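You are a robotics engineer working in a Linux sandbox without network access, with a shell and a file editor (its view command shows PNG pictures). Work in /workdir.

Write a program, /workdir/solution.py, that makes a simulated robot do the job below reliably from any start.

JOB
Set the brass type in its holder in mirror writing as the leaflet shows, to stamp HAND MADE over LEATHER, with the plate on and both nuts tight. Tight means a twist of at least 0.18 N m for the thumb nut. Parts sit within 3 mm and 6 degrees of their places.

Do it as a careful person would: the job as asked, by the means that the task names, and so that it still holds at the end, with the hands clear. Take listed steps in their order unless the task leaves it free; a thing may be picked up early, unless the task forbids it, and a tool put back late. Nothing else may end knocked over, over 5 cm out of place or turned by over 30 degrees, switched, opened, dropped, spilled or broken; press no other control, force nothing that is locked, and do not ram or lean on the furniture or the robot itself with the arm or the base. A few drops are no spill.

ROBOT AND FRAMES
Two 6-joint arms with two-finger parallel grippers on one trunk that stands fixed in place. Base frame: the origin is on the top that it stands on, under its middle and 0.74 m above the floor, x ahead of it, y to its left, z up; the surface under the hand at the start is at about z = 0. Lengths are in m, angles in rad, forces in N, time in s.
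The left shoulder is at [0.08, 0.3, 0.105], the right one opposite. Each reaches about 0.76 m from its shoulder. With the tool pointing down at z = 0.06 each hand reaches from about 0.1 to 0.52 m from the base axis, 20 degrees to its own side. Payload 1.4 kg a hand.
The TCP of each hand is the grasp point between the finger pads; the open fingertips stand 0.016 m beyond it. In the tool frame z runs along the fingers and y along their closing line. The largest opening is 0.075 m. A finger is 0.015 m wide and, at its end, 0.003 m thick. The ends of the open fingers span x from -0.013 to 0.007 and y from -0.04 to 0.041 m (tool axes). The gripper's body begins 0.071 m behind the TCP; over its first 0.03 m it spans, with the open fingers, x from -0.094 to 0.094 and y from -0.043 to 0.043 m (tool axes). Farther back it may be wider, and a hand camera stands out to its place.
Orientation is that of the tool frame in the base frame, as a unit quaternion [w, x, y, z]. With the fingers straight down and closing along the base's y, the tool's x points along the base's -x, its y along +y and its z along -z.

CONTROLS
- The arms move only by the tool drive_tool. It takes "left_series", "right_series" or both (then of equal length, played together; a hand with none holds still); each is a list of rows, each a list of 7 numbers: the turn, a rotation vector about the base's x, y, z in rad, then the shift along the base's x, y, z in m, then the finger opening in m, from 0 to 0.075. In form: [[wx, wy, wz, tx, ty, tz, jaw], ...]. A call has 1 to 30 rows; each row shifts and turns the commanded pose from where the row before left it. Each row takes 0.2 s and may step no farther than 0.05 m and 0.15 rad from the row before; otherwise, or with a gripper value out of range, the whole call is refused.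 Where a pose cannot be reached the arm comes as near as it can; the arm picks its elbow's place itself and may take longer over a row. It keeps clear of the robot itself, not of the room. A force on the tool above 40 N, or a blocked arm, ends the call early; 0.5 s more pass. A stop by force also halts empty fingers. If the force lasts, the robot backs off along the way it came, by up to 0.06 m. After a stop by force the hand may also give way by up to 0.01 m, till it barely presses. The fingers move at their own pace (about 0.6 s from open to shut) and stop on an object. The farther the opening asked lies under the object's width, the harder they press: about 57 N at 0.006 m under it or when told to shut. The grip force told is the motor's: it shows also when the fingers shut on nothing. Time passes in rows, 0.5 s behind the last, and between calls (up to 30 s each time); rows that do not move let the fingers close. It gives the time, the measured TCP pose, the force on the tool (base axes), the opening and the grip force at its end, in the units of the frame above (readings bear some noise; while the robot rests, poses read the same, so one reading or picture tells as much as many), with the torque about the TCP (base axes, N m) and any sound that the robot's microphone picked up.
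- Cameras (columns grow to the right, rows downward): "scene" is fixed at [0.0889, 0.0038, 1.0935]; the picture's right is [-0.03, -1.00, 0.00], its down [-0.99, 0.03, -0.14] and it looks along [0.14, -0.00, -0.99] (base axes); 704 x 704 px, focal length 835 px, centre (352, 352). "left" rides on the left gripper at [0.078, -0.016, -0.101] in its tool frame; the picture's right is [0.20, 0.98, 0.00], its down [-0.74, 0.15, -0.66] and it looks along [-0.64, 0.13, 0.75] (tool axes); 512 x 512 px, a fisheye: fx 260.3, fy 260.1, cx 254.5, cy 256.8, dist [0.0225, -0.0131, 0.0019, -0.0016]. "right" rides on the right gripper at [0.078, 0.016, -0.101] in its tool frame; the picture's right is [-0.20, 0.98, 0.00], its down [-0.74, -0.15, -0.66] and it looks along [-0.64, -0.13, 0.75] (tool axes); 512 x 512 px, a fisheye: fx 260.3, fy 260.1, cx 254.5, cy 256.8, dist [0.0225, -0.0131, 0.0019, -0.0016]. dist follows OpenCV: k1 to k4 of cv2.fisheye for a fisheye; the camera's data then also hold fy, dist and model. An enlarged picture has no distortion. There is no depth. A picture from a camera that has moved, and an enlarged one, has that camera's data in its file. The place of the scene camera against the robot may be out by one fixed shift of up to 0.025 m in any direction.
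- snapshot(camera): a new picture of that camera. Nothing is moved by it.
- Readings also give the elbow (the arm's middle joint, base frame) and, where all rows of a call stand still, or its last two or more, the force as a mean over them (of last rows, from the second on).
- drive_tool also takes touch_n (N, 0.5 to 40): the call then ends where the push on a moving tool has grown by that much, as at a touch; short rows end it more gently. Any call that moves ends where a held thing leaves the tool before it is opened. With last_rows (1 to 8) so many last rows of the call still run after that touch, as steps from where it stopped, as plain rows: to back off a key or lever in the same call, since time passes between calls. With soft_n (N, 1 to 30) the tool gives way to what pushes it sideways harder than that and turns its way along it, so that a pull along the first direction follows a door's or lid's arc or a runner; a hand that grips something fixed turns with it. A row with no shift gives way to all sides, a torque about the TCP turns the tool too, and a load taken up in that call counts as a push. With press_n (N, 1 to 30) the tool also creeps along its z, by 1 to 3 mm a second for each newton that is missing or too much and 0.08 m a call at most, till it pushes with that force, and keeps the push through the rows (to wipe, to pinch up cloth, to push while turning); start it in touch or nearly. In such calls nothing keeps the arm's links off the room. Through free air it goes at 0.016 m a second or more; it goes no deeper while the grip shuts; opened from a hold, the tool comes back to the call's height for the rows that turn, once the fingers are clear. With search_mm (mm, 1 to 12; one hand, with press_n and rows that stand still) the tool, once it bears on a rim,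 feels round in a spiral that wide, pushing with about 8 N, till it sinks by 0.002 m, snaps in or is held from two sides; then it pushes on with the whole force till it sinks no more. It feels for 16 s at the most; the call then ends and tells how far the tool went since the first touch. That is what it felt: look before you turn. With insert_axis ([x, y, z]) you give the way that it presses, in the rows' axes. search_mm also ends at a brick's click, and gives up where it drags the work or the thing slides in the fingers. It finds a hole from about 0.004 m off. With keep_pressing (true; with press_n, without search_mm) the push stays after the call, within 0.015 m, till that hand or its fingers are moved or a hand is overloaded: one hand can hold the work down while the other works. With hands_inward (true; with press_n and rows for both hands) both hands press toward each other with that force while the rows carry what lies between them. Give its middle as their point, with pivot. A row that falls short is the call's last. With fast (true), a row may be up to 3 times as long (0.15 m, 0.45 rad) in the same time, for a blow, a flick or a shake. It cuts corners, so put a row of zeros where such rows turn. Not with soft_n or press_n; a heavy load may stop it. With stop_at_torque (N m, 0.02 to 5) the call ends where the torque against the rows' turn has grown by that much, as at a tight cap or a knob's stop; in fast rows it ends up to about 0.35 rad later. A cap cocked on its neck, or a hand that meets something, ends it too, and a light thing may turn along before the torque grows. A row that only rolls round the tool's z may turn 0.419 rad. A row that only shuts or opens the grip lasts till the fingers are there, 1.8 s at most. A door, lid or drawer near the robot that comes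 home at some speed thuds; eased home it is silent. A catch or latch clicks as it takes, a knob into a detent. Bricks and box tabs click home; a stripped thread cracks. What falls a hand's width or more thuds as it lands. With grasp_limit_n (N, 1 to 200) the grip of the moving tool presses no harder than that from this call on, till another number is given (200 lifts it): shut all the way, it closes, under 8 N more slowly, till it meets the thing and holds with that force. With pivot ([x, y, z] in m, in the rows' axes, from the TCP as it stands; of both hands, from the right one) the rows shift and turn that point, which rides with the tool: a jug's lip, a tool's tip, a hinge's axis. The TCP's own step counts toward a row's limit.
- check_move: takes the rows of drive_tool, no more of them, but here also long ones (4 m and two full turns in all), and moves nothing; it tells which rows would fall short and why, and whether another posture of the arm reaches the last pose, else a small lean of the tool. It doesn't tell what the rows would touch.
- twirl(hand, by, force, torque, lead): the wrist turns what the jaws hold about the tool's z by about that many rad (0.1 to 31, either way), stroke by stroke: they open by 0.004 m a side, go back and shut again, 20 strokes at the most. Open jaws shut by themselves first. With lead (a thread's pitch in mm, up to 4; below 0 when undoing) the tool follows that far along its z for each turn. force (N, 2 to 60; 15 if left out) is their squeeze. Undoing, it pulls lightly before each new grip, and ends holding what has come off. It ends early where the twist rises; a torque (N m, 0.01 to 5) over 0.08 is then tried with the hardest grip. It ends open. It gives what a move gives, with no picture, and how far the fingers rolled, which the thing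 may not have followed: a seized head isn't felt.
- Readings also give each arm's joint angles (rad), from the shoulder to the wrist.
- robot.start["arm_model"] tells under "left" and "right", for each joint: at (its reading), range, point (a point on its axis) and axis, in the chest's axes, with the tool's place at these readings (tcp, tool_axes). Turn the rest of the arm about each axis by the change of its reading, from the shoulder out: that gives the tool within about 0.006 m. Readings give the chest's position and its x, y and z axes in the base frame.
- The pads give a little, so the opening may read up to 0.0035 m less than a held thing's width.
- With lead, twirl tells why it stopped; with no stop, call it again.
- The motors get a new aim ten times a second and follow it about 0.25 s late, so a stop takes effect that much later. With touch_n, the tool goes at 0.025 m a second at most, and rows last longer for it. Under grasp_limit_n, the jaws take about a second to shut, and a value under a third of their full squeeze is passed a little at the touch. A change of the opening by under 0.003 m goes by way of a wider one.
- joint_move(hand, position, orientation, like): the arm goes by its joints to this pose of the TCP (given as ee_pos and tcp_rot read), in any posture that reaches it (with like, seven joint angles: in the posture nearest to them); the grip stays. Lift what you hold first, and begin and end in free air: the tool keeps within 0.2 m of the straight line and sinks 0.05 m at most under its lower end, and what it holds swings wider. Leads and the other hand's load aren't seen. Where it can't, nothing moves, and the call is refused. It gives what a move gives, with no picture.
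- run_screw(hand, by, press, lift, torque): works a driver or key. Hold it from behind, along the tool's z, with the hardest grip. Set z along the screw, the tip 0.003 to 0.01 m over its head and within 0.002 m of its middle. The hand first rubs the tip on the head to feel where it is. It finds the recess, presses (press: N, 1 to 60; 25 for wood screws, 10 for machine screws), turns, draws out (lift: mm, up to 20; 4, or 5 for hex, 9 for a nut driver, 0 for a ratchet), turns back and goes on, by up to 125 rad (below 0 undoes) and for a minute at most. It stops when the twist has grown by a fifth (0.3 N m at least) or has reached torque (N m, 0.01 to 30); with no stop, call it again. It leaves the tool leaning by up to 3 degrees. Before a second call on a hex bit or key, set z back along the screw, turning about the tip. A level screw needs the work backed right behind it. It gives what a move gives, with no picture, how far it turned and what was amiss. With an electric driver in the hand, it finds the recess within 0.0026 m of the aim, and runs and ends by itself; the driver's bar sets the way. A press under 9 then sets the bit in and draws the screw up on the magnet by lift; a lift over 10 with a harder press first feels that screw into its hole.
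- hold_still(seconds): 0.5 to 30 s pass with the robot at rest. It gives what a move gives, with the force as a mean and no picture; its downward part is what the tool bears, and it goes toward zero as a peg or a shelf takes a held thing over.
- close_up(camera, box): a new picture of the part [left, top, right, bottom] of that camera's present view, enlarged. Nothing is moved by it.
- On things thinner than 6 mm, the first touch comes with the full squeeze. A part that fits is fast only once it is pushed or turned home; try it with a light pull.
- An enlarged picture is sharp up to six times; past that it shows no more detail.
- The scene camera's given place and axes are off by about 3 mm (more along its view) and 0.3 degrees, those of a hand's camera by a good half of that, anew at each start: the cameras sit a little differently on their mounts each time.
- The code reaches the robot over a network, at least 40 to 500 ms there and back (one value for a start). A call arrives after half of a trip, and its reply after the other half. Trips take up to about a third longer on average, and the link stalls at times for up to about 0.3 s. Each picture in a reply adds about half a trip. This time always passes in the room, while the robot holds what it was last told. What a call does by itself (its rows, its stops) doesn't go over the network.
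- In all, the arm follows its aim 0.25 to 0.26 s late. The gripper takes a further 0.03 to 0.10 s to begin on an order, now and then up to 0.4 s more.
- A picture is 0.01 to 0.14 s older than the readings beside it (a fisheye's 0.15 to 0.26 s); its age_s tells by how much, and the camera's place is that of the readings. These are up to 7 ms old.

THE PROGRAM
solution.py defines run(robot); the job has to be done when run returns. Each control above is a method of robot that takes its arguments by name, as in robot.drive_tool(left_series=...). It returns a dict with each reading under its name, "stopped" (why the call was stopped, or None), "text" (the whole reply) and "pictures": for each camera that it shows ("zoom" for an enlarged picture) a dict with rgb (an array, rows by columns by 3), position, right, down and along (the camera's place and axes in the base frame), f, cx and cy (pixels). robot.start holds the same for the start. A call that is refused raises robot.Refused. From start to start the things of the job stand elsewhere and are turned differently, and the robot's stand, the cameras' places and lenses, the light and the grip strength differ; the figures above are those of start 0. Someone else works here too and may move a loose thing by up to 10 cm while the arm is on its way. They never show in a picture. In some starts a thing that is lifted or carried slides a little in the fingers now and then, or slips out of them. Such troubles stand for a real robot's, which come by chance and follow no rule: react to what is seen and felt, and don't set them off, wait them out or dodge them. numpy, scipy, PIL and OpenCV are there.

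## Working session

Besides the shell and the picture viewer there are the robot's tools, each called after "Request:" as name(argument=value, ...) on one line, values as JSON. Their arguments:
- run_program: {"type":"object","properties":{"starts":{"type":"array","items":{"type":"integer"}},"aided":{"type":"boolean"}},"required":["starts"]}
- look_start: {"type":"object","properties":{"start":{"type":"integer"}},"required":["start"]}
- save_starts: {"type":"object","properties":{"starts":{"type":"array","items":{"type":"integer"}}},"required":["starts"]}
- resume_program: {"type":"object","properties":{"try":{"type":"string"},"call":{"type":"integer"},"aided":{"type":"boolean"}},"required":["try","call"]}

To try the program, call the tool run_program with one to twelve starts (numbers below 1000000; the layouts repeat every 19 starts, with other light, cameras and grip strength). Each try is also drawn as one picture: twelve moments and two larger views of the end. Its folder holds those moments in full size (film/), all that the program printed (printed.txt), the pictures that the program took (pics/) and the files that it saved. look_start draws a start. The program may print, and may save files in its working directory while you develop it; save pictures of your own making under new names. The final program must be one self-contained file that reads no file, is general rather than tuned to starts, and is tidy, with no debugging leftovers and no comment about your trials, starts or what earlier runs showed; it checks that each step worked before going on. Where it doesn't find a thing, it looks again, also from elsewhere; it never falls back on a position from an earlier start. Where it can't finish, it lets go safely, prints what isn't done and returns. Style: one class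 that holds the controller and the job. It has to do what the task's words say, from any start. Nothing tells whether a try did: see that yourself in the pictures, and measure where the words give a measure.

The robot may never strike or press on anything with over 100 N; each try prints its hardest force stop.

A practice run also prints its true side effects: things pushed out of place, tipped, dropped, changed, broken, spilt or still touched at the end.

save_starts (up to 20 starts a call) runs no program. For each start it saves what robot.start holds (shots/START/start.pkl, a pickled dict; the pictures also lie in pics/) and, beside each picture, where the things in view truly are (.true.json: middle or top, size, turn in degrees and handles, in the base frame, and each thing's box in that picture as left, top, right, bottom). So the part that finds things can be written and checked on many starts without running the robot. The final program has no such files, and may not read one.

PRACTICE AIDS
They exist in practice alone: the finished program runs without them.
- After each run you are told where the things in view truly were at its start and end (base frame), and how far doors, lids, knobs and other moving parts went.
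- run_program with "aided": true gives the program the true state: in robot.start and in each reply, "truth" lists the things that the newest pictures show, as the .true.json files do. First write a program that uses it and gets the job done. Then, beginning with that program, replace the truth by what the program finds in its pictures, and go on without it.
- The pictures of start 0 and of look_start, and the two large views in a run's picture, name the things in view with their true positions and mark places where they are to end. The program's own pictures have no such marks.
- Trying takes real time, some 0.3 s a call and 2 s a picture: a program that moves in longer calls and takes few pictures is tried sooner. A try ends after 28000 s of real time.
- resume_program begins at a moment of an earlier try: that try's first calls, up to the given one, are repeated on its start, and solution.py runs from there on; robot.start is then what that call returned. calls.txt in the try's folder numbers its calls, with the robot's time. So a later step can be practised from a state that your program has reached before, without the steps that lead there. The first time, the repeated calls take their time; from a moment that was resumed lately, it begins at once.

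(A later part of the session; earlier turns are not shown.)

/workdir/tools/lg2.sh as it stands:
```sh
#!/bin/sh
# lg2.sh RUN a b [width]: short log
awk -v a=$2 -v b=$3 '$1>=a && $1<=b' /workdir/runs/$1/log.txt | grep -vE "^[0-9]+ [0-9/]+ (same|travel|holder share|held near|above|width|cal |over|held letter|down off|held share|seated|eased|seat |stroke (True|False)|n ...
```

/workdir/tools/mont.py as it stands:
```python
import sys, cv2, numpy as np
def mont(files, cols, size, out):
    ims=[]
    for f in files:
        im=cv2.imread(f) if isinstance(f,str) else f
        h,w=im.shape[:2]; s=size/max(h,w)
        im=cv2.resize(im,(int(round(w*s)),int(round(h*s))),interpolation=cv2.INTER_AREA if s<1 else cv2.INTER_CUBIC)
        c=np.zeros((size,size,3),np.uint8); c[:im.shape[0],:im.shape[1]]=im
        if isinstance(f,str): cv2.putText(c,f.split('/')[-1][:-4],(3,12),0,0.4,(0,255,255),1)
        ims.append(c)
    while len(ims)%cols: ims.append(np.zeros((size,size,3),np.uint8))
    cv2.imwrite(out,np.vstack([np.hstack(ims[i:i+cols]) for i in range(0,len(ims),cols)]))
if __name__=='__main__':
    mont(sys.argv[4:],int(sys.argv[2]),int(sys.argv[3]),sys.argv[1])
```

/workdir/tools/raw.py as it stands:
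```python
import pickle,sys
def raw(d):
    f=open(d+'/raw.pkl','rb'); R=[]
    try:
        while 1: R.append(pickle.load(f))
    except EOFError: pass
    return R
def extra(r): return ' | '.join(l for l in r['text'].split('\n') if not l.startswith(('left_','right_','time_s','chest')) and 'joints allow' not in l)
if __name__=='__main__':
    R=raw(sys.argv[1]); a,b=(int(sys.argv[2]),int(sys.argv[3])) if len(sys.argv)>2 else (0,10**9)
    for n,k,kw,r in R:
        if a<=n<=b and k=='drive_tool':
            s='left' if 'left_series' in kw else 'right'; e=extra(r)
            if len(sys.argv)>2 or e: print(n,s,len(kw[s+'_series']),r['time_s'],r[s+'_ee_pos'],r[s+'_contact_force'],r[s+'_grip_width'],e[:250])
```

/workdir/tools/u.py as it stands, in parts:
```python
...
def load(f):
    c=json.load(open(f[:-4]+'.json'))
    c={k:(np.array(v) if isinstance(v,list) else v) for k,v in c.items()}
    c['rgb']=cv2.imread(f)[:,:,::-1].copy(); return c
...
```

View /tmp/m1.png

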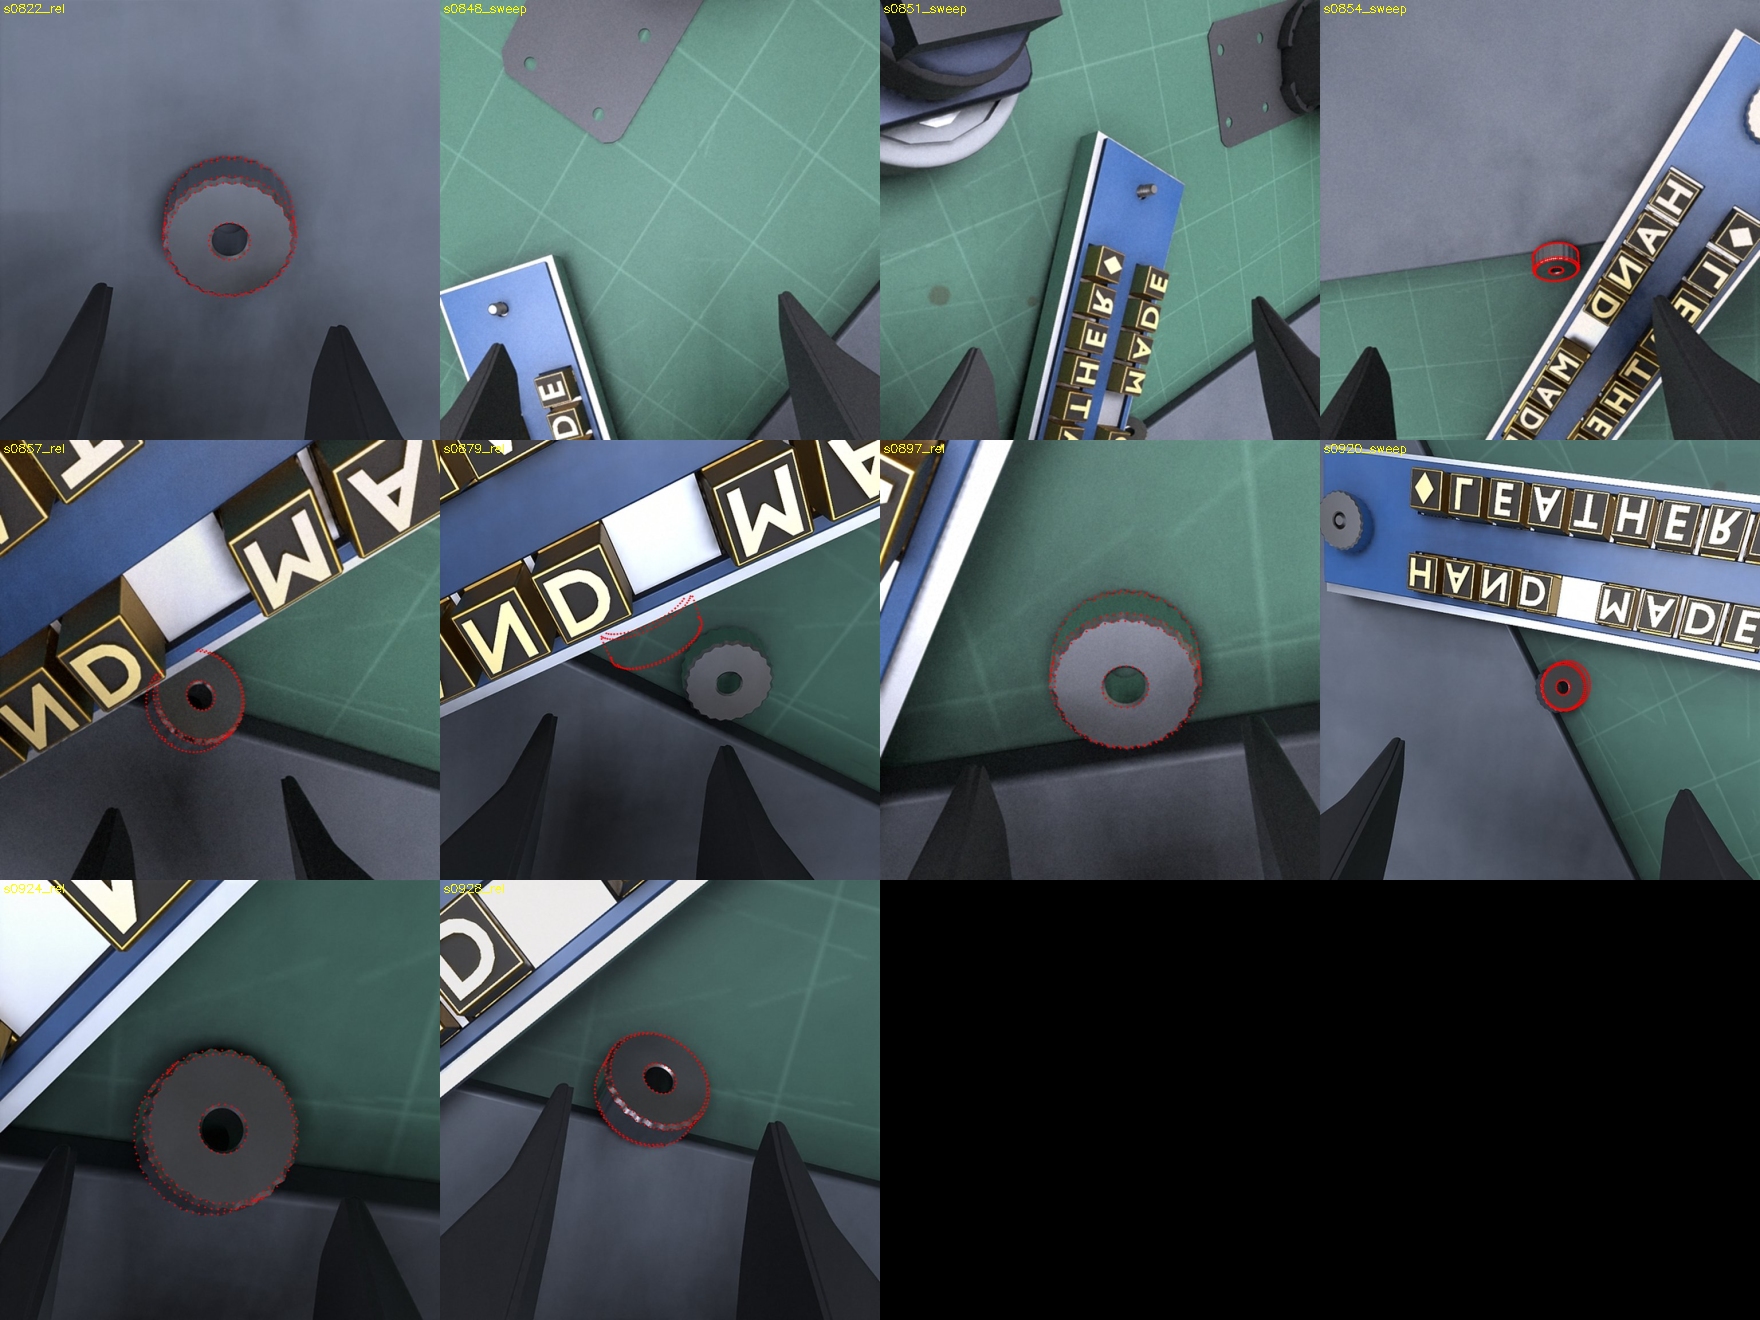

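```bash
cd /workdir && sh tools/lg2.sh 034_start210 540 980 140 | grep -vE "^[0-9]* [0-9]* (holder \[|askew)" | head -80; grep " survey " runs/034_start210/log.txt | tail -2 | cut -c1-600
```

```text
546 238 stage 0 [0.269 0.255 0.026] tip 14 pitch 47 side -0 head 120
554 239 relocate None None score 0.73 [31.6 5.6 -5.4 -6. 90. 6.2] 
555 239 take piece left moves 2 cost 3.61 [0.289 0.232 0.02 ] tool pitch -24 side 0 head 128
558 244 tipped -1.00 0 rest -0.00 0
558 244 relocate None 0 score -1.00 ASKEW
558 244 TROUBLE a piece is not where it was
572 264 survey []
573 265 take N left moves 1 cost 1.31 [0.267 0.256 0.025] tool pitch 29 side 1 head 118
576 265 relocate N N score 1.12 [ -0.5 0.7 2.5 -3.5 3.6 179.6] 
595 270 take plate left moves 1 cost 1.09 [0.394 0.045 0.027] tool pitch 0 side 0 head 90
597 270 relocate None None score 0.96 [-0.5 1.3 0.4 1.4 -0. -0.1] 
610 272 pushed [ 0.46 -0.14 4.88 -0.99 -0.26 -0.2 ]
613 273 plate share 0.94 [ 0.03 -0.14 0.95 -0.35 0.33 -0.1 ]
617 279 take nut left moves 2 cost 2.70 [ 0.053 -0.144 0.005] tool pitch -13 side 0 head 180
620 279 TROUBLE the hand did not get where it was sent
635 326 survey []
636 331 take nut right moves 2 cost 3.26 [ 0.053 -0.144 0.005] tool pitch -13 side -0 head 180
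640 331 relocate None None score 0.80 [-1. -1.1 0.1 0.3 0.2 1.3] 
646 338 stage 0 [ 0.139 -0.155 0.005] tip 0 pitch -13 side 0 head 150
654 338 relocate None None score 0.84 [-0.1 -0.8 0.6 0.4 0.9 30.7] 
655 339 take nut right moves 1 cost 0.65 [ 0.138 -0.156 0.005] tool pitch -0 side 1 head -179
658 339 relocate None None score 0.83 [ 0.4 1.8 1.7 -0.1 -0. 1.3] 
672 343 pushed [ 1. 0.17 4.69 -0.16 -0.38 0.16]
674 343 strokes [(11, 'left', 11, 'pitch -0 '), (28, 'left', 28, 'pitch -0 '), (17, 'left', 17, 'pitch -0 '), (2, 'left', 5, 'pitch -14'), (
690 344 stopped stopped in row 17 (left hand): the torque grew by the amount asked; the commanded pose is now the measured one [-0.5, -0.9, 
728 346 stopped stopped in row 16 (left hand): the torque grew by the amount asked; the commanded pose is now the measured one [-0.6, 0.4, -
766 347 firm False [-0.02 0.05 -0. -0.03 0.04 -0.01 0.02 0.01 0. 0.04 -0.03 0.03 -0. -0.02 0.01 0.02 0.01 0.03 -0.01 0.03 0.04 0.02 0.09 -0.
773 348 stopped stopped in row 23 (left hand): the torque grew by the amount asked; the commanded pose is now the measured one [-1.0, 4.0, -
811 348 firm False [ 0.01 0.04 0.01 0.03 0.06 0.05 0.05 0.03 0.03 0.04 0.03 0.02 0.09 0.03 0.01 0.05 0.03 0. 0.03 -0.02 0.02 0.06 0.05 0.04 
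849 349 firm False [ 0.04 0.08 0.03 0.04 0.05 0.02 0.05 0.02 -0. 0.04 0.05 0.03 0.02 0.01 0.1 0.06 0.04 0.05 0.05 0.03 0.02 0.03 0.05 0.04 0
864 350 stopped stopped in row 27 (left hand): the torque grew by the amount asked; the commanded pose is now the measured one [-0.7, 1.6, -
901 351 firm True [0.08 0.13 0.13 0.09 0.17 0.2 0.17 0.27 0.27 0.28 0.35 0.11 0.18 0.12 0.1 0.12 0.11 0.14 0.39 0.24 0.13 0.14 0.15 0.14 0.1
912 364 relocate None None score 0.90 [-1.1 1.4 1.5 0.7 0.8 -0.3] 
918 407 take nut left moves 0 cost 5.35 [0.182 0.33 0.005] tool pitch 0 side -32 head 173
921 407 relocate None None score 0.74 [ 0.9 -3. 1.7 0. -0.1 -2.3] 
922 441 TROUBLE no part that is needed is found within reach
936 490 survey []
940 502 relocate None None score 0.85 [-2.2 0.6 1.3 -0.1 0.3 1.1] 
944 516 take nut left moves 0 cost 5.92 [0.181 0.329 0.005] tool pitch -0 side 32 head -20
947 517 relocate None None score 0.78 [-1.2 -0.9 1. 0.3 0. -3.5] 
948 530 take nut left moves 0 cost 4.71 [0.179 0.328 0.005] tool pitch 14 side -17 head 160
952 530 relocate None None score 0.85 [ 4.4 0.5 2.6 0.1 0.8 -0.3] 
954 550 take nut left moves 0 cost 6.62 [0.185 0.327 0.005] tool pitch 14 side -32 head 178
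957 550 relocate None None score 0.79 [-1. 0.2 2.2 -0.1 -0.8 3. ] 
958 579 TROUBLE no part that is needed is found within reach
972 625 survey []
972 625 Traceback (most recent call last):
936 2249/4559/490 survey [] [('B', [0.294, -0.284, 0.024]), ('F', [0.294, -0.188, 0.025]), ('K', [0.355, 0.23, 0.024]), ('nut', [0.183, 0.328, 0.005])]
972 2421/4844/625 survey [] [('B', [0.294, -0.284, 0.024]), ('F', [0.294, -0.188, 0.025]), ('K', [0.355, 0.23, 0.024]), ('nut', [0.183, 0.328, 0.005])]
```

```bash
cd /workdir && awk '$1>=470 && $1<=600' runs/034_start216/log.txt | grep -E "take|over|pushed|TROUBLE|plate|seat |held share" | sed -E 's#^([0-9]+) ([0-9]+)/([0-9]+)/([0-9]+)#\1#; s/ +/ /g' | cut -c1-110 | head -50; sh tools/lg2.sh 034_start216 600 1000 140 | tail -22; echo; sh tools/lg2.sh 034_start209 670 800 140 | head -30
```

```text
472 held share 0.90 n 227 [ 0.37 -0.18 -0.34 -0.12 0.08 -0.26] y 0.18
472 seat (0.019, -0.017) pitch 11 side 7 head 69
476 over [ 0.7 -1.5 13.7] (1, -1)
492 take plate right moves 1 cost 0.97 [0.444 0.001 0.027] tool pitch 29 side -0 head -90
499 held share 0.88 n 623 [-0.31 -0.92 -0.5 -0.26 -0.41 0.17] y -0.92
500 seat None pitch 32 side -7 head -105
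505 over [-0.15 -1.47 20.04 -0.07 0.34 0.26] miss 2.10
507 over [ 0.03 -3.63 19.32 -0.49 0.1 -0.19] miss 4.12
509 over [ 0.36 -2.2 20.01 0.36 -0.16 0.15] miss 2.53
511 over [ 0.85 -2.81 19.93 -0.07 0.14 -0.09] miss 3.03
513 over [ 1.6 -2.77 19.59 -0.23 -0.18 0.08] miss 2.98
515 over [ 0.85 -2.24 20.78 0.26 -0.09 0.27] miss 2.87
517 over [ 2.04 -2.64 19.4 -0.29 0.03 -0.43] miss 3.70
519 over [ 0.23 -3.71 20.05 0.06 0.01 -0.03] miss 3.78
521 over [ 0.75 -1.86 21.01 0.16 0.19 0.17] miss 2.26
523 over [ 1.52 -2.47 20.16 0.08 0.11 0.16] miss 2.87
525 over [ 1.89 -3.64 20.37 -0.14 -0.04 -0.38] miss 4.57
527 over [ 2.04 -0.82 19.88 -0.02 -0.23 0.09] miss 2.11
529 over [ 0.28 -3.07 19.93 -0.12 0.16 -0.28] miss 3.76
531 over [ 1.19 -2. 19.33 0.11 0.09 0.36] miss 2.86
531 TROUBLE a plate does not go on
563 take plate left moves 1 cost 1.30 [ 0.445 -0. 0.027] tool pitch 29 side -1 head 90
571 held share 0.92 n 625 [ 0.31 0.01 -0.61 -0.22 -0.11 0.16] y -0.01
571 seat None pitch 18 side 7 head 68
575 over [ 1.8 -3.09 19.89 -0.74 -0.33 0.02] miss 3.19
577 over [ 0.97 -2.48 20.84 -0.3 -0.16 0.02] miss 2.55
579 over [-0.19 -3.89 19.83 0.4 0.31 -0.13] miss 4.18
581 over [ 0.69 -0.92 21.4 0.02 0.03 -0.1 ] miss 1.16
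583 pushed [ 1.04 -0.39 2.73 -0.36 0.04 -0.09]
586 plate share 0.97 [-0.03 0.05 0.73 0.4 -0.05 -0.12]
586 take nut left moves 1 cost 0.66 [0.328 0.336 0.017] tool pitch -0 side -0 head 120
592 held share 0.64 n 222 [ 0.5 -0.01 0.29 0.07 -0.04 0.01] y 0.43
592 seat (0.122, 0.0) pitch 6 side -5 head -139
597 over [-1.14 -0.85 10.93 -0.3 -0.51 0.09] miss 1.33
599 over [-0.56 -0.8 11.25 0.17 -0.16 0.05] miss 0.96
601 227 pushed [-0.75 -0.36 7.48 0.12 -0.18 -0.08]
609 231 pushed [ 0.36 -0.8 5.43 0.23 -0.51 -0.19]
611 231 strokes [(38, 'left', 29, 'pitch -0 '), (39, 'left', 30, 'pitch -0 '), (20, 'left', 31, 'pitch -14'), (21, 'left', 32, 'pitch -14'),
667 234 stopped stopped in row 22 (left hand): the torque grew by the amount asked; the commanded pose is now the measured one [0.6, 1.8, -0
685 235 firm True [0.06 0.18 0.14 0.21 0.18 0.27 0.29 0.34 0.39 0.35 0.38 0.44]
691 236 take nut right moves 1 cost 1.17 [ 0.384 -0.091 0.017] tool pitch 0 side 0 head 150
695 236 relocate None None score 0.71 [-0. -0.7 0.6 0. 0.4 -0.3] 
717 243 pushed [ 1.47 -1.07 4.53 -0.38 -0.09 -0.07]
719 243 strokes [(8, 'left', 16, 'pitch 14 '), (8, 'left', 17, 'pitch 14 '), (13, 'right', 10, 'pitch -0 '), (10, 'right', 8, 'pitch -0 '), 
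734 244 stopped stopped in row 9 (right hand): the torque grew by the amount asked; the commanded pose is now the measured one [-0.3, -0.4, 
754 245 stopped stopped in row 9 (right hand): the torque grew by the amount asked; the commanded pose is now the measured one [-1.0, 0.1, -
774 246 stopped stopped in row 10 (right hand): the torque grew by the amount asked; the commanded pose is now the measured one [0.1, -0.4, 
817 247 stopped stopped in row 7 (right hand): the torque grew by the amount asked; the commanded pose is now the measured one [-0.5, 0.5, -
832 248 stopped stopped in row 5 (right hand): the torque grew by the amount asked; the commanded pose is now the measured one [-0.4, 1.2, -
853 248 stopped stopped in row 8 (right hand): the held thing left the tool; the commanded pose is now the measured one [0.4, -1.0, -0.4]
964 251 stopped stopped in row 8 (right hand): the torque grew by the amount asked; the commanded pose is now the measured one [0.5, 0.1, -0
994 252 firm True [0.03 0.04 0.06 0.12 0.07 0.11 0.11 0.06 0.09 0.08 0.1 0.1 0.08 0.08 0.12 0.16 0.13 0.19 0.15 0.09 0.12 0.16 0.36 0.57]
998 253 Traceback (most recent call last):

688 272 stopped stopped in row 28 (right hand): the torque grew by the amount asked; the commanded pose is now the measured one [-0.3, 0.6, 
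704 272 stopped stopped in row 13 (right hand): the held thing left the tool; the commanded pose is now the measured one [-1.9, -1.2, -1.5]
705 272 TROUBLE row 1 steps farther than a row can; nothing moved
719 322 holder [0.52, 0.54, 0.46, 0.44, 0.41, 0.43, 0.49, 0.49, 0.5, 0.49, 0.32, 0.32, 0.32, 0.32, 0.41, 0.4]
719 341 survey []
719 342 strokes [(30, 'right', 30, 'pitch -0 '), (28, 'right', 28, 'pitch -0 '), (6, 'right', 13, 'pitch -14'), (6, 'right', 13, 'pitch -14'
729 343 pulled 0.0
738 343 stopped stopped in row 3 (right hand): the torque grew by the amount asked; the commanded pose is now the measured one [-0.3, 1.4, 1
757 345 TROUBLE the holder is not where it was
772 387 holder [0.83, 0.85, 0.44, 0.42, 0.46, 0.49, 0.56, 0.56, 0.51, 0.5, 0.44, 0.44, 0.41, 0.41, 0.41, 0.43]
772 402 survey []
772 403 strokes [(30, 'right', 30, 'pitch -0 '), (30, 'right', 30, 'pitch -0 '), (16, 'right', 32, 'pitch -14'), (16, 'right', 32, 'pitch -1
779 404 stopped stopped in row 6 (right hand): the held thing left the tool; the commanded pose is now the measured one [1.0, 0.8, -0.3]
779 404 pulled 13.3
785 404 stopped stopped in row 8 (right hand): the torque grew by the amount asked; the commanded pose is now the measured one [0.4, 1.2, 0.
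```

```bash
cd /workdir && awk '$1>=655 && $1<=800' runs/034_start209/log.txt | grep -vE " (same|travel|check|askew|survey|holder \[)" | sed -E 's#^([0-9]+) ([0-9]+)/([0-9]+)/([0-9]+)#\1#; s/ +/ /g; s/; the commanded pose is now the measured one//' | cut -c1-150 | head -70; python3 tools/raw.py runs/034_start209 686 707 | cut -c1-210
```

```text
655 holder share 0.81 377 [-0.02 -0.18 0.41 -0.84 0.47 -0.12]
655 nut share 0.85 [-0.24 -0.66 3.57 1.18 -0.84 0.04]
658 stroke True 29 30 24.8 [-1.5 1.4 -0. 0. 0.2 -0.4] [ 0.02 0.04 -0.01]
663 stroke True 29 30 24.8 [-1.2 1. -0.2 0.2 0.3 -0.4] [-0.04 -0.09 0.02]
668 stroke True 29 30 24.8 [-1.2 1. -0.4 0.3 0.1 -0.7] [ 0.03 -0.17 0.03]
673 stroke True 29 30 25.0 [-0.4 0.8 -0.5 0.1 0.2 -0.4] [0.06 0.08 0.02]
678 holder share 0.87 390 [-0.37 -0.23 -1.27 -1.65 -0.16 0.03]
678 nut share 0.74 [ 0.22 -0.96 2.22 1.23 -1.07 0.02]
679 home in [ 2.6 -1.1 -2.2 0.1 0.3 0.2]
682 stroke True 29 30 23.4 [-1.5 0.2 -0.7 -0.7 -0.5 -0.5] [ 0.03 -0.12 0.03]
685 home in [ 4.6 3.4 -1.3 -0.6 1.1 0.4]
688 stopped stopped in row 28 (right hand): the torque grew by the amount asked [-0.3, 0.6, -0.5]
688 stroke False 27 30 23.2 [-4. 0.5 -1.4 0.2 -3.6 -0.1] [-0.02 0. -0.05]
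692 holder share 0.78 382 [-0.92 -0.51 -0.85 -1.67 0.06 -0.09]
692 nut share 0.72 [ 0.91 -0.53 2.82 0.62 -0.02 -0.06]
694 home in [ 4.7 2.6 -3.2 -0.2 1.1 -0.5]
697 stroke True 29 30 23.4 [ 3.9 1.3 -1.9 1.6 -0.4 0.6] [ 0.02 -0.07 -0.02]
701 home in [24.6 20.6 -2.8 -2.9 4.8 3.2]
704 stopped stopped in row 13 (right hand): the held thing left the tool [-1.9, -1.2, -1.5]
704 stroke False 12 30 6.1 [-19.6 7.1 -3.4 8.2 -7.2 -5.6] [-0.01 0.01 0.03]
705 TROUBLE row 1 steps farther than a row can; nothing moved
719 strokes [(30, 'right', 30, 'pitch -0 '), (28, 'right', 28, 'pitch -0 '), (6, 'right', 13, 'pitch -14'), (6, 'right', 13, 'pitch -14'), (6, 'right'
723 holder share 0.77 375 [-4.81 -0.52 -0.55 -0.62 0.31 -0.22]
723 nut share 0.69 [ 0.55 -1.02 2.15 0.33 0.1 -0.17]
724 home in [ 1.3 0.9 -3.7 -0.1 0.2 -0. ]
725 home in [ 0.5 0.5 -3.4 -0.1 0.3 0.4]
729 pulled 0.0
732 holder share 0.70 375 [-0.48 -0.28 0.54 -0.03 0.55 -0.1 ]
732 nut share 0.67 [ 1.09 -0.47 3.69 -0.28 -0.42 0.08]
733 home in [ 0.9 -0.9 -4.2 0.2 0.2 0.1]
734 home in [ 0.3 -1.1 -3.9 0.2 0.2 0. ]
735 home in [ 0.3 -0.9 -3.3 0.8 0.3 0.1]
738 stopped stopped in row 3 (right hand): the torque grew by the amount asked [-0.3, 1.4, 1.9]
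738 stroke False 1 30 23.6 [ 1. -0.2 -4.1 -0.1 0.5 3.1] [-0.02 -0.12 0. ]
742 holder share 0.86 372 [-0.48 -0.62 0.67 -0.04 -0.05 0.35]
742 nut share 0.70 [ 0.6 -1.04 2.52 0.3 0.12 -0.05]
743 home in [-0.8 -0.6 -3.4 0.1 -0.2 -0.2]
744 home in [-0.8 -0.8 -3.1 0.3 -0.2 -0.2]
746 home in [-19. 20.1 -4.3 -5.7 -3.9 1.2]
748 stroke False 0 30 0.0 [16.9 4.1 -2. -1. 4.6 -0.3] [-0.11 -0.09 -0.03]
751 home in [-43. -27.6 -2.8 12.8 0.3 -3.4]
753 stroke False 0 30 0.2 [18.9 30.4 15.7 -7.9 4.2 1.8] [-0.02 -0.02 0.01]
757 holder share 0.33 297 [-5.05 -9.69 3.1 -0.12 -0.38 -0.37]
757 TROUBLE the holder is not where it was
772 holder votes 1.12 of 8
772 strokes [(30, 'right', 30, 'pitch -0 '), (30, 'right', 30, 'pitch -0 '), (16, 'right', 32, 'pitch -14'), (16, 'right', 32, 'pitch -14'), (14, 'rig
776 holder share 0.84 403 [ 1.09 -0.01 -0.18 -0.45 -0.03 0.09]
776 nut share 0.87 [-0.91 -0.3 -0.7 0.7 -0.77 -0.13]
779 stopped stopped in row 6 (right hand): the held thing left the tool [1.0, 0.8, -0.3]
779 pulled 13.3
782 holder share 0.87 393 [-0.9 -0.76 -1.34 -0.13 -0.65 0.18]
782 nut share 0.88 [-0.14 -0.47 -0.96 1.06 -0.51 0.02]
785 stopped stopped in row 8 (right hand): the torque grew by the amount asked [0.4, 1.2, 0.5]
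785 stroke False 6 30 23.2 [ 0.5 -1.6 0.1 0.1 0.2 1.5] [-0.07 0.1 -0.02]
789 holder share 0.89 391 [-0.02 0.15 -0.01 0.07 -0.31 -0.02]
789 nut share 0.86 [-0.18 -0.47 -1.39 0.63 0.15 0.04]
686 right 3 1401.7 [0.3031, -0.2126, 0.0497] [-0.3, -0.7, 1.2] 0.0392 
687 right 2 1403.7 [0.3023, -0.2114, 0.0495] [-0.2, -0.1, 2.8] 0.0247 
688 right 30 1414.5 [0.3062, -0.2187, 0.0495] [-0.3, 0.6, -0.5] 0.0232 stopped in row 28 (right hand): the torque grew by the amount asked; the commanded pose is now the measured one
689 right 2 1415.8 [0.3032, -0.219, 0.0497] [-0.9, -0.7, -0.4] 0.0392 
690 right 29 1422.2 [0.3042, -0.2167, 0.0499] [0.3, 1.1, 0.4] 0.0392 
691 right 4 1423.7 [0.3041, -0.2158, 0.0808] [-0.3, -0.1, -0.9] 0.0392 
693 right 7 1426.7 [0.3037, -0.2117, 0.0502] [0.3, 0.2, 1.8] 0.0392 
694 right 30 1433.3 [0.3078, -0.2098, 0.0504] [0.9, 0.8, 0.9] 0.0392 
695 right 4 1434.8 [0.3068, -0.2122, 0.0499] [0.5, 1.8, 1.4] 0.0392 
696 right 2 1436.8 [0.3057, -0.2138, 0.0494] [-0.6, 0.5, 2.1] 0.025 
697 right 30 1447.1 [0.3045, -0.2166, 0.0496] [0.8, 0.3, 2.4] 0.0234 
698 right 2 1448.3 [0.3012, -0.2183, 0.0498] [-0.1, 0.1, 2.6] 0.0394 
699 right 30 1455.0 [0.3061, -0.2106, 0.0502] [1.2, 1.6, 2.0] 0.0394 
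700 right 1 1455.8 [0.306, -0.211, 0.0501] [-0.2, 1.1, 2.3] 0.0394 
701 right 30 1462.4 [0.3032, -0.2451, 0.0497] [1.8, -5.4, 1.5] 0.0392 
702 right 12 1465.5 [0.3046, -0.1986, 0.0495] [-0.6, -3.7, 3.6] 0.0396 
703 right 2 1467.9 [0.2973, -0.2006, 0.0495] [-1.7, -3.9, 5.1] 0.0232 
704 right 30 1472.8 [0.3143, -0.1939, 0.0499] [-1.9, -1.2, -1.5] 0.0061 stopped in row 13 (right hand): the held thing left the tool; the commanded pose is now the measured one
705 right 2 1474.2 [0.315, -0.1943, 0.0506] [-0.3, -0.5, 0.3] 0.04 
706 right 4 1475.8 [0.3126, -0.195, 0.0828] [-1.0, -2.1, -0.8] 0.04 
```

```bash
cd /workdir && python3 tools/mont.py /tmp/m1.png 4 440 runs/034_start210/s0912_rel.jpg runs/034_start210/s0921_rel.jpg runs/034_start210/s0952_rel.jpg $(ls runs/034_start210/pics/*scene* | grep png | head -1) $(ls runs/034_start209/s0{69,70,72,75}*_{nut,holderbad}.jpg 2>/dev/null| head -4); grep " survey " runs/034_start210/log.txt | head -1 | grep -o "('nut'[^)]*)"; sh tools/lg2.sh 034_start223 570 760 130 | grep -vE "^[0-9]* [0-9]* (holder \[|askew)" | head -40
```

```text
('nut', [0.053, -0.144, 0.005])
('nut', [0.183, 0.328, 0.005])
577 210 take A right moves 2 cost 5.50 [0.129 0.251 0.012] tool pitch -29 side 16 head 167
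580 211 relocate A A score 1.01 [ 1. 0.1 1.7 -1.2 0.5 -1.2] 
587 255 take A right moves 0 cost 3.88 [0.129 0.252 0.013] tool pitch 0 side 32 head 174
590 255 relocate A A score 1.07 [-0.6 0.6 4.9 1.5 -0.2 -0.1] 
597 284 TROUBLE the fingers did not get round a piece
612 305 survey []
613 314 take piece left moves 2 cost 5.93 [0.156 0.276 0.008] tool pitch -29 side 16 head -82
616 315 relocate None None score 0.93 [-0.2 4.9 0. 0.1 -0.3 0.1] 
624 324 stage 0 [0.209 0.107 0.026] tip 14 pitch 47 side -0 head 60
633 325 relocate None D score 1.12 [-9.2 -0.4 1.5 0.5 -0.6 1.9] 
633 325 take D left moves 1 cost 0.53 [0.212 0.113 0.025] tool pitch 29 side 1 head 62
635 325 relocate D D score 1.13 [-1.4 0. -0.2 -1.2 -1. -2.4] 
653 355 take A left moves 0 cost 4.91 [0.131 0.253 0.013] tool pitch -24 side 17 head -149
655 355 stopped stopped in row 30 (left hand): the arm was blocked (arm near the robot's body); the commanded pose is now the meas
655 355 TROUBLE the hand did not get where it was sent
668 380 survey []
682 425 relocate None None score 0.95 [-1.2 0.9 1.6 -0.3 -0.3 -0.6] 
682 440 TROUBLE no part that is needed is found within reach
696 460 survey []
699 461 sweep [ 0.215 -0.046 0.035] []
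703 462 sweep [ 0.212 -0.104 0.034] []
707 463 sweep [ 0.214 -0.16 0.033] []
710 471 relocate A A score 1.12 [ 0.6 2. 5.4 0.5 -0.3 -0.2] 
717 484 relocate None None score 0.96 [ 1.2 0.1 2.4 -5.4 -5.6 -90.6] 
717 499 TROUBLE no part that is needed is found within reach
731 519 survey []
735 520 sweep [ 0.217 -0.045 0.031] []
739 521 sweep [ 0.215 -0.101 0.032] []
743 522 sweep [ 0.214 -0.159 0.03 ] []
746 530 relocate A A score 1.00 [ 2. 3.9 4.6 -0.7 -0.4 -1.3] 
754 544 relocate None None score 0.96 [-2.3 2.1 2. 0. -0.3 0.1] 
754 555 TROUBLE no part that is needed is found within reach
```

View /tmp/m1.png

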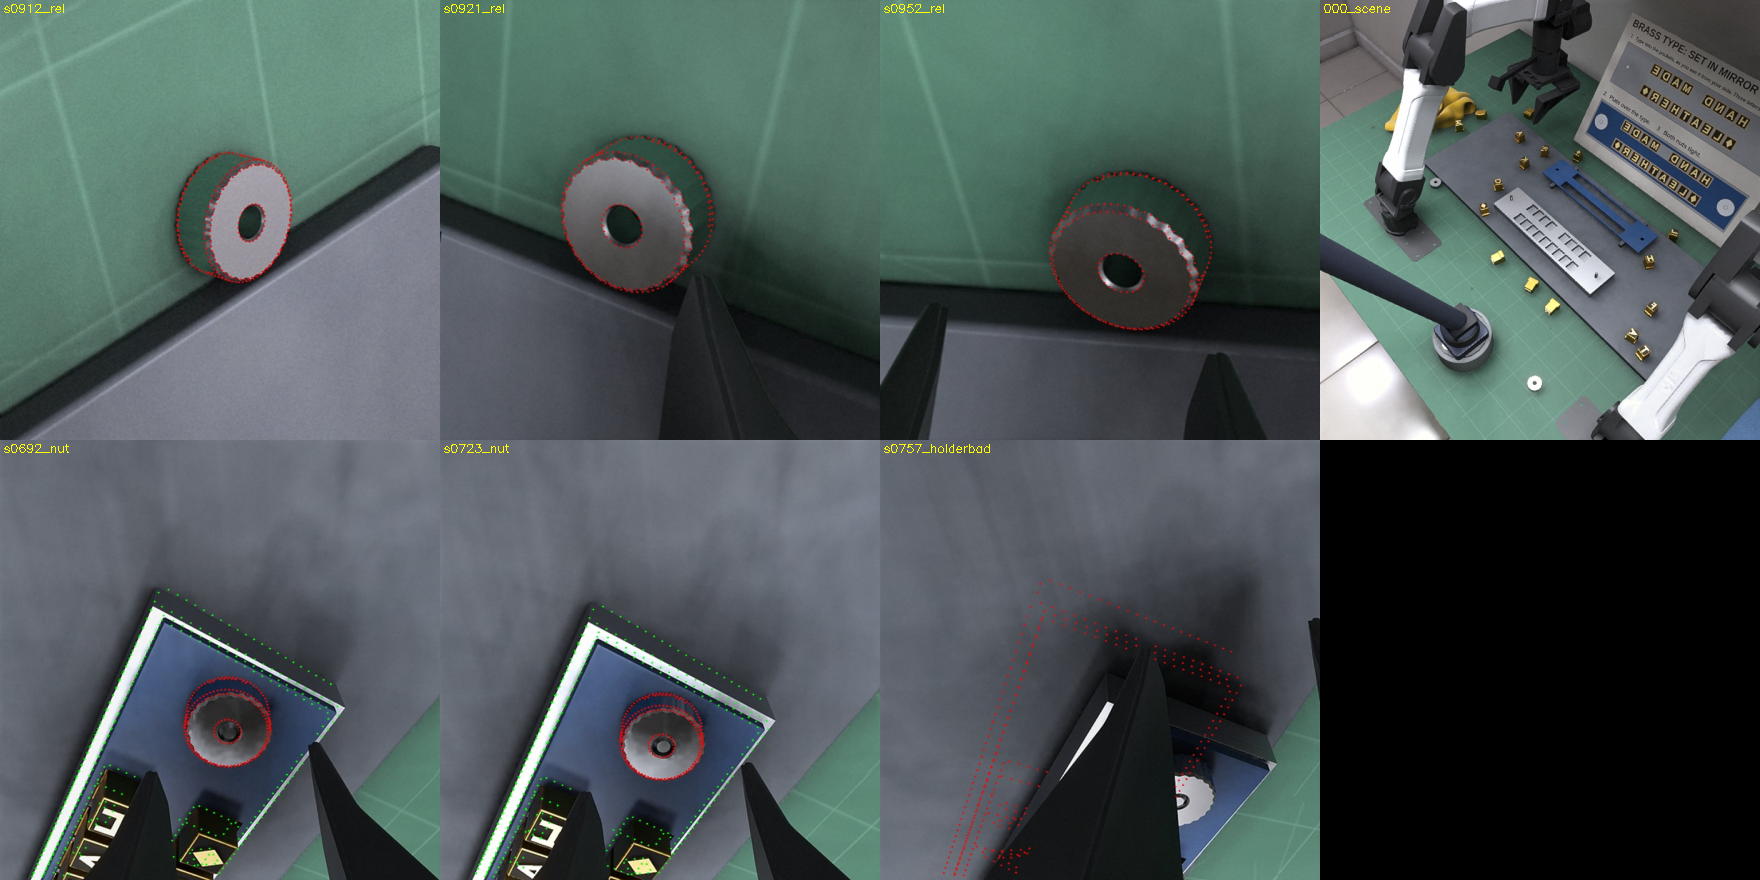

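```bash
cd /workdir && cat > /tmp/hz.py <<'E'
import pickle,glob,numpy as np
for d in sorted(glob.glob('runs/034_*')):
    S=[pickle.load(open(f,'rb')) for f in sorted(glob.glob(d+'/state*.pkl'))]
    H=np.array([s['holder'] for s in S if s['holder'] is not None])
    n=np.median(H[:,:3,2],axis=0); n/=np.linalg.norm(n)
    t=np.degrees(np.arccos((H[:,:3,2]@n).clip(-1,1)))
    print(d[-3:],'z',np.percentile(H[:,2,3]*1e3,[0,10,50,90,100]).round(1),'tilt of median %.1f'%np.degrees(np.arccos(n[2])),'dev',np.percentile(t,[50,90,100]).round(1))
E
python3 /tmp/hz.py; cat tools/p2.py | head -30; cat dev/nuts.py; sed -n 1,60p src/d_arm.py
```

```text
209 z [27.  28.3 29.1 29.9 30.7] tilt of median 0.4 dev [0.4 0.8 5. ]
210 z [27.8 28.2 29.  29.5 30. ] tilt of median 0.4 dev [0.4 0.8 1.4]
211 z [27.4 28.7 29.  29.3 29.6] tilt of median 0.5 dev [0.4 0.6 1. ]
212 z [27.3 27.9 28.5 29.  29.5] tilt of median 0.3 dev [0.5 1.1 1.6]
214 z [27.7 27.8 29.  29.6 30.4] tilt of median 0.1 dev [0.5 1.  1.3]
216 z [25.2 25.8 26.7 27.3 27.6] tilt of median 7.3 dev [0.4 0.8 1.1]
221 z [27.6 27.7 29.  29.4 29.8] tilt of median 0.1 dev [0.5 0.9 1.2]
222 z [24.4 24.6 25.5 26.6 27.3] tilt of median 3.8 dev [0.6 1.1 1.4]
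223 z [24.9 25.5 29.1 30.3 30.8] tilt of median 0.7 dev [0.5 0.8 1.3]
224 z [14.8 15.9 17.1 17.9 18.3] tilt of median 0.2 dev [0.4 0.9 1.5]
225 z [27.5 27.8 28.8 29.  29.6] tilt of median 0.3 dev [0.4 0.9 1.5]
227 z [28.  28.4 28.8 29.4 30.1] tilt of median 0.3 dev [0.5 0.8 1.8]
import sys; sys.path.insert(0,'/workdir/tools')
from lib import *
TypeSetter.held_back=lambda s,a,p:-1 if min(elbow_room(a,q) for q in p[-4:])>0.003 else len(p)-1
def target(job,arm):
    try: return job.target_for(arm)
    except Trouble: return None
def load_job(s):
    L=pickle.load(open(scenes()[s],'rb')); job=TypeSetter(Record(start=L['start'])); job.take_readings(L['park']); Y=Record(**pickle.load(open(f'/tmp/lay{s}.pkl','rb')))
    job.slab,job.leaflet,job.holder=Y.slab,Y.leaflet,Y.holder; job.plate=Record(kind=PLATE_KIND,pose=Y.plate,letter=None,askew=False,seen_close=False)
    job.parts=[Record(kind=PIECE_KIND if k=='piece' else NUT_KIND,pose=T,letter=l,askew=False,seen_close=True) for k,T,l in Y.parts]
    for a in job.arms: a.parked=a.calibrated=True; a.aim=a.q
    if s==3:
        for a in job.arms: a.error[BASE_ERROR]=(-.01,.01,0,0,0,0); a.from_world=shift(.01,-.01)
    job.parts=[p for p in job.parts if not (s==9 and p.kind is PIECE_KIND and not p.letter and abs(p.pose[1,3])>.45)]
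    need=list(POCKETS.values())+list('KFB')
    for p in job.parts:
        if p.letter in need: need.remove(p.letter)
    for p in job.parts: p.true=p.letter or ((need or ['K']).pop(0) if p.kind is PIECE_KIND else None)
    return job,need
if __name__=='__main__':
  for s in map(int,sys.argv[1:]):
    job,need=load_job(s); out=[]; t0=time.time(); worst=0
    for n in range(70):
        if not job.undone(): break
        t1=time.time(); w=job.wanted()
        if not w:
            if len(job.filled)<17: out.append('unseen:'+''.join(l for p,l in POCKETS.items() if p not in job.filled)); job.filled=set(POCKETS); continue
            out.append('unseen nut'); break
        plan=job.plan(w)
        if plan is None:
DEV.keep={'sight','held','rel','nut','plate','sweep'}
TypeSetter.wanted=lambda s:[p for p in s.parts if p.kind is NUT_KIND] if s.plate_on else [s.plate]*bool(s.plate)
TypeSetter.undone=lambda s:['nuts']*(sum(s.nuts_on.values())<2)
TypeSetter.proofread=lambda s:None
TypeSetter.missing=lambda s:[NUT_KIND]*(s.lacking(NUT_KIND)>0)
PATIENCE=10
_att=TypeSetter.attempt
def attempt(s,*a):
    if time.time()-DEV.t0>2300: raise RuntimeError('wall clock')
    return _att(s,*a)
TypeSetter.attempt=attempt
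# ---------------------------------------------------------------- the arms
# Joint angles are zero with the upper arm upright, the forearm level and the fingers down.

SIDE = {"left": 1, "right": -1}
LINKS = np.array([(0.06, 0.3, 0.064), (0.02, 0, 0.041), (0, 0, 0.264), (0.245, 0, 0.06), (0, 0, -0.074), (0, 0, 0)])
JOINT_TURNS = (rz, ry, ry, ry, rx, rz)
WRIST_TO_TCP = np.array([-0.0441, 0, -0.1663])
LOWEST = np.array([-2.58, -1.536, -1.536, -3.107, -1.536, -2.059])
HIGHEST = np.array([2.58, 2.059, 1.483, -0.035, 1.536, 2.059])
EASY_REACH = np.maximum(LOWEST + 0.1, (-9, -9, -0.9, -9, -9, -9)), HIGHEST - 0.1
# How far the true arm may be from its readings: joint zeros, sag, its base, its camera's mount.
JOINT_ERROR, SAG, BASE_ERROR, MOUNT_ERROR = slice(0, 6), slice(6, 9), slice(9, 15), slice(15, 21)
ERROR_SPREAD = np.r_[[0.035] * 6, [0.02] * 3, [0.018] * 3, [0.02] * 3, [0.0015] * 3, [0.004] * 3]


def joint_frames(side, q):
    """The places of the six joints, and the tool's pose."""
    R, p, places = np.eye(3), np.zeros(3), []
    for link, joint_turn, a in zip(LINKS * [1, side, 1], JOINT_TURNS, q):
        p = p + R @ link
        R = R @ joint_turn(a)
        places.append(p)
    return np.array(places), pose(R @ DOWN, p + R @ WRIST_TO_TCP)


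def joint_angles(side, T):
    """The joint angles for a pose of the tool; beyond its reach, those of the stretched arm."""
    M = T[:3, :3] @ DOWN
    x, y, z = T[:3, 3] - M @ WRIST_TO_TCP - (0.06, 0.3 * side, 0.105)
    heading = math.atan2(y, x)
    N = rz(-heading) @ M
    pitch = math.atan2(N[0, 2], N[2, 2])
    r, z = math.hypot(x, y) - 0.02 + 0.074 * math.sin(pitch), z + 0.074 * math.cos(pitch)
    upper, fore = 0.264, math.hypot(0.245, 0.06)
    bend = math.acos(min(1, max(-1, (r * r + z * z - upper ** 2 - fore ** 2) / (2 * upper * fore))))
    shoulder = math.atan2(r, z) - math.atan2(fore * math.sin(bend), upper + fore * math.cos(bend))
    elbow = bend - math.atan2(0.245, 0.06)
    return np.array([heading, shoulder, elbow, pitch - shoulder - elbow, math.asin(-N[1, 2]),
                     math.atan2(N[1, 0], N[1, 1])])


def joint_error(q, error):
    """How far the joints truly are from their readings q."""
    pitch = q[1] + q[2] + q[3]
    hand = -0.15 * math.sin(pitch)
    forearm = 0.245 * math.cos(q[1] + q[2]) + 0.06 * math.sin(q[1] + q[2]) + hand
    levers = np.array([0.264 * math.sin(q[1]) + forearm - 0.35, forearm - 0.2, hand])
    return error[JOINT_ERROR] + np.r_[0, error[SAG] * levers, 0, 0]


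def true_tool(arm, q, error=None):
    error = arm.error if error is None else error
    return twist(error[BASE_ERROR]) @ joint_frames(arm.side, q + joint_error(q, error))[1]


def true_camera(arm, q, error=None):
    error = arm.error if error is None else error
    return true_tool(arm, q, error) @ arm.mount @ twist(error[MOUNT_ERROR])
```

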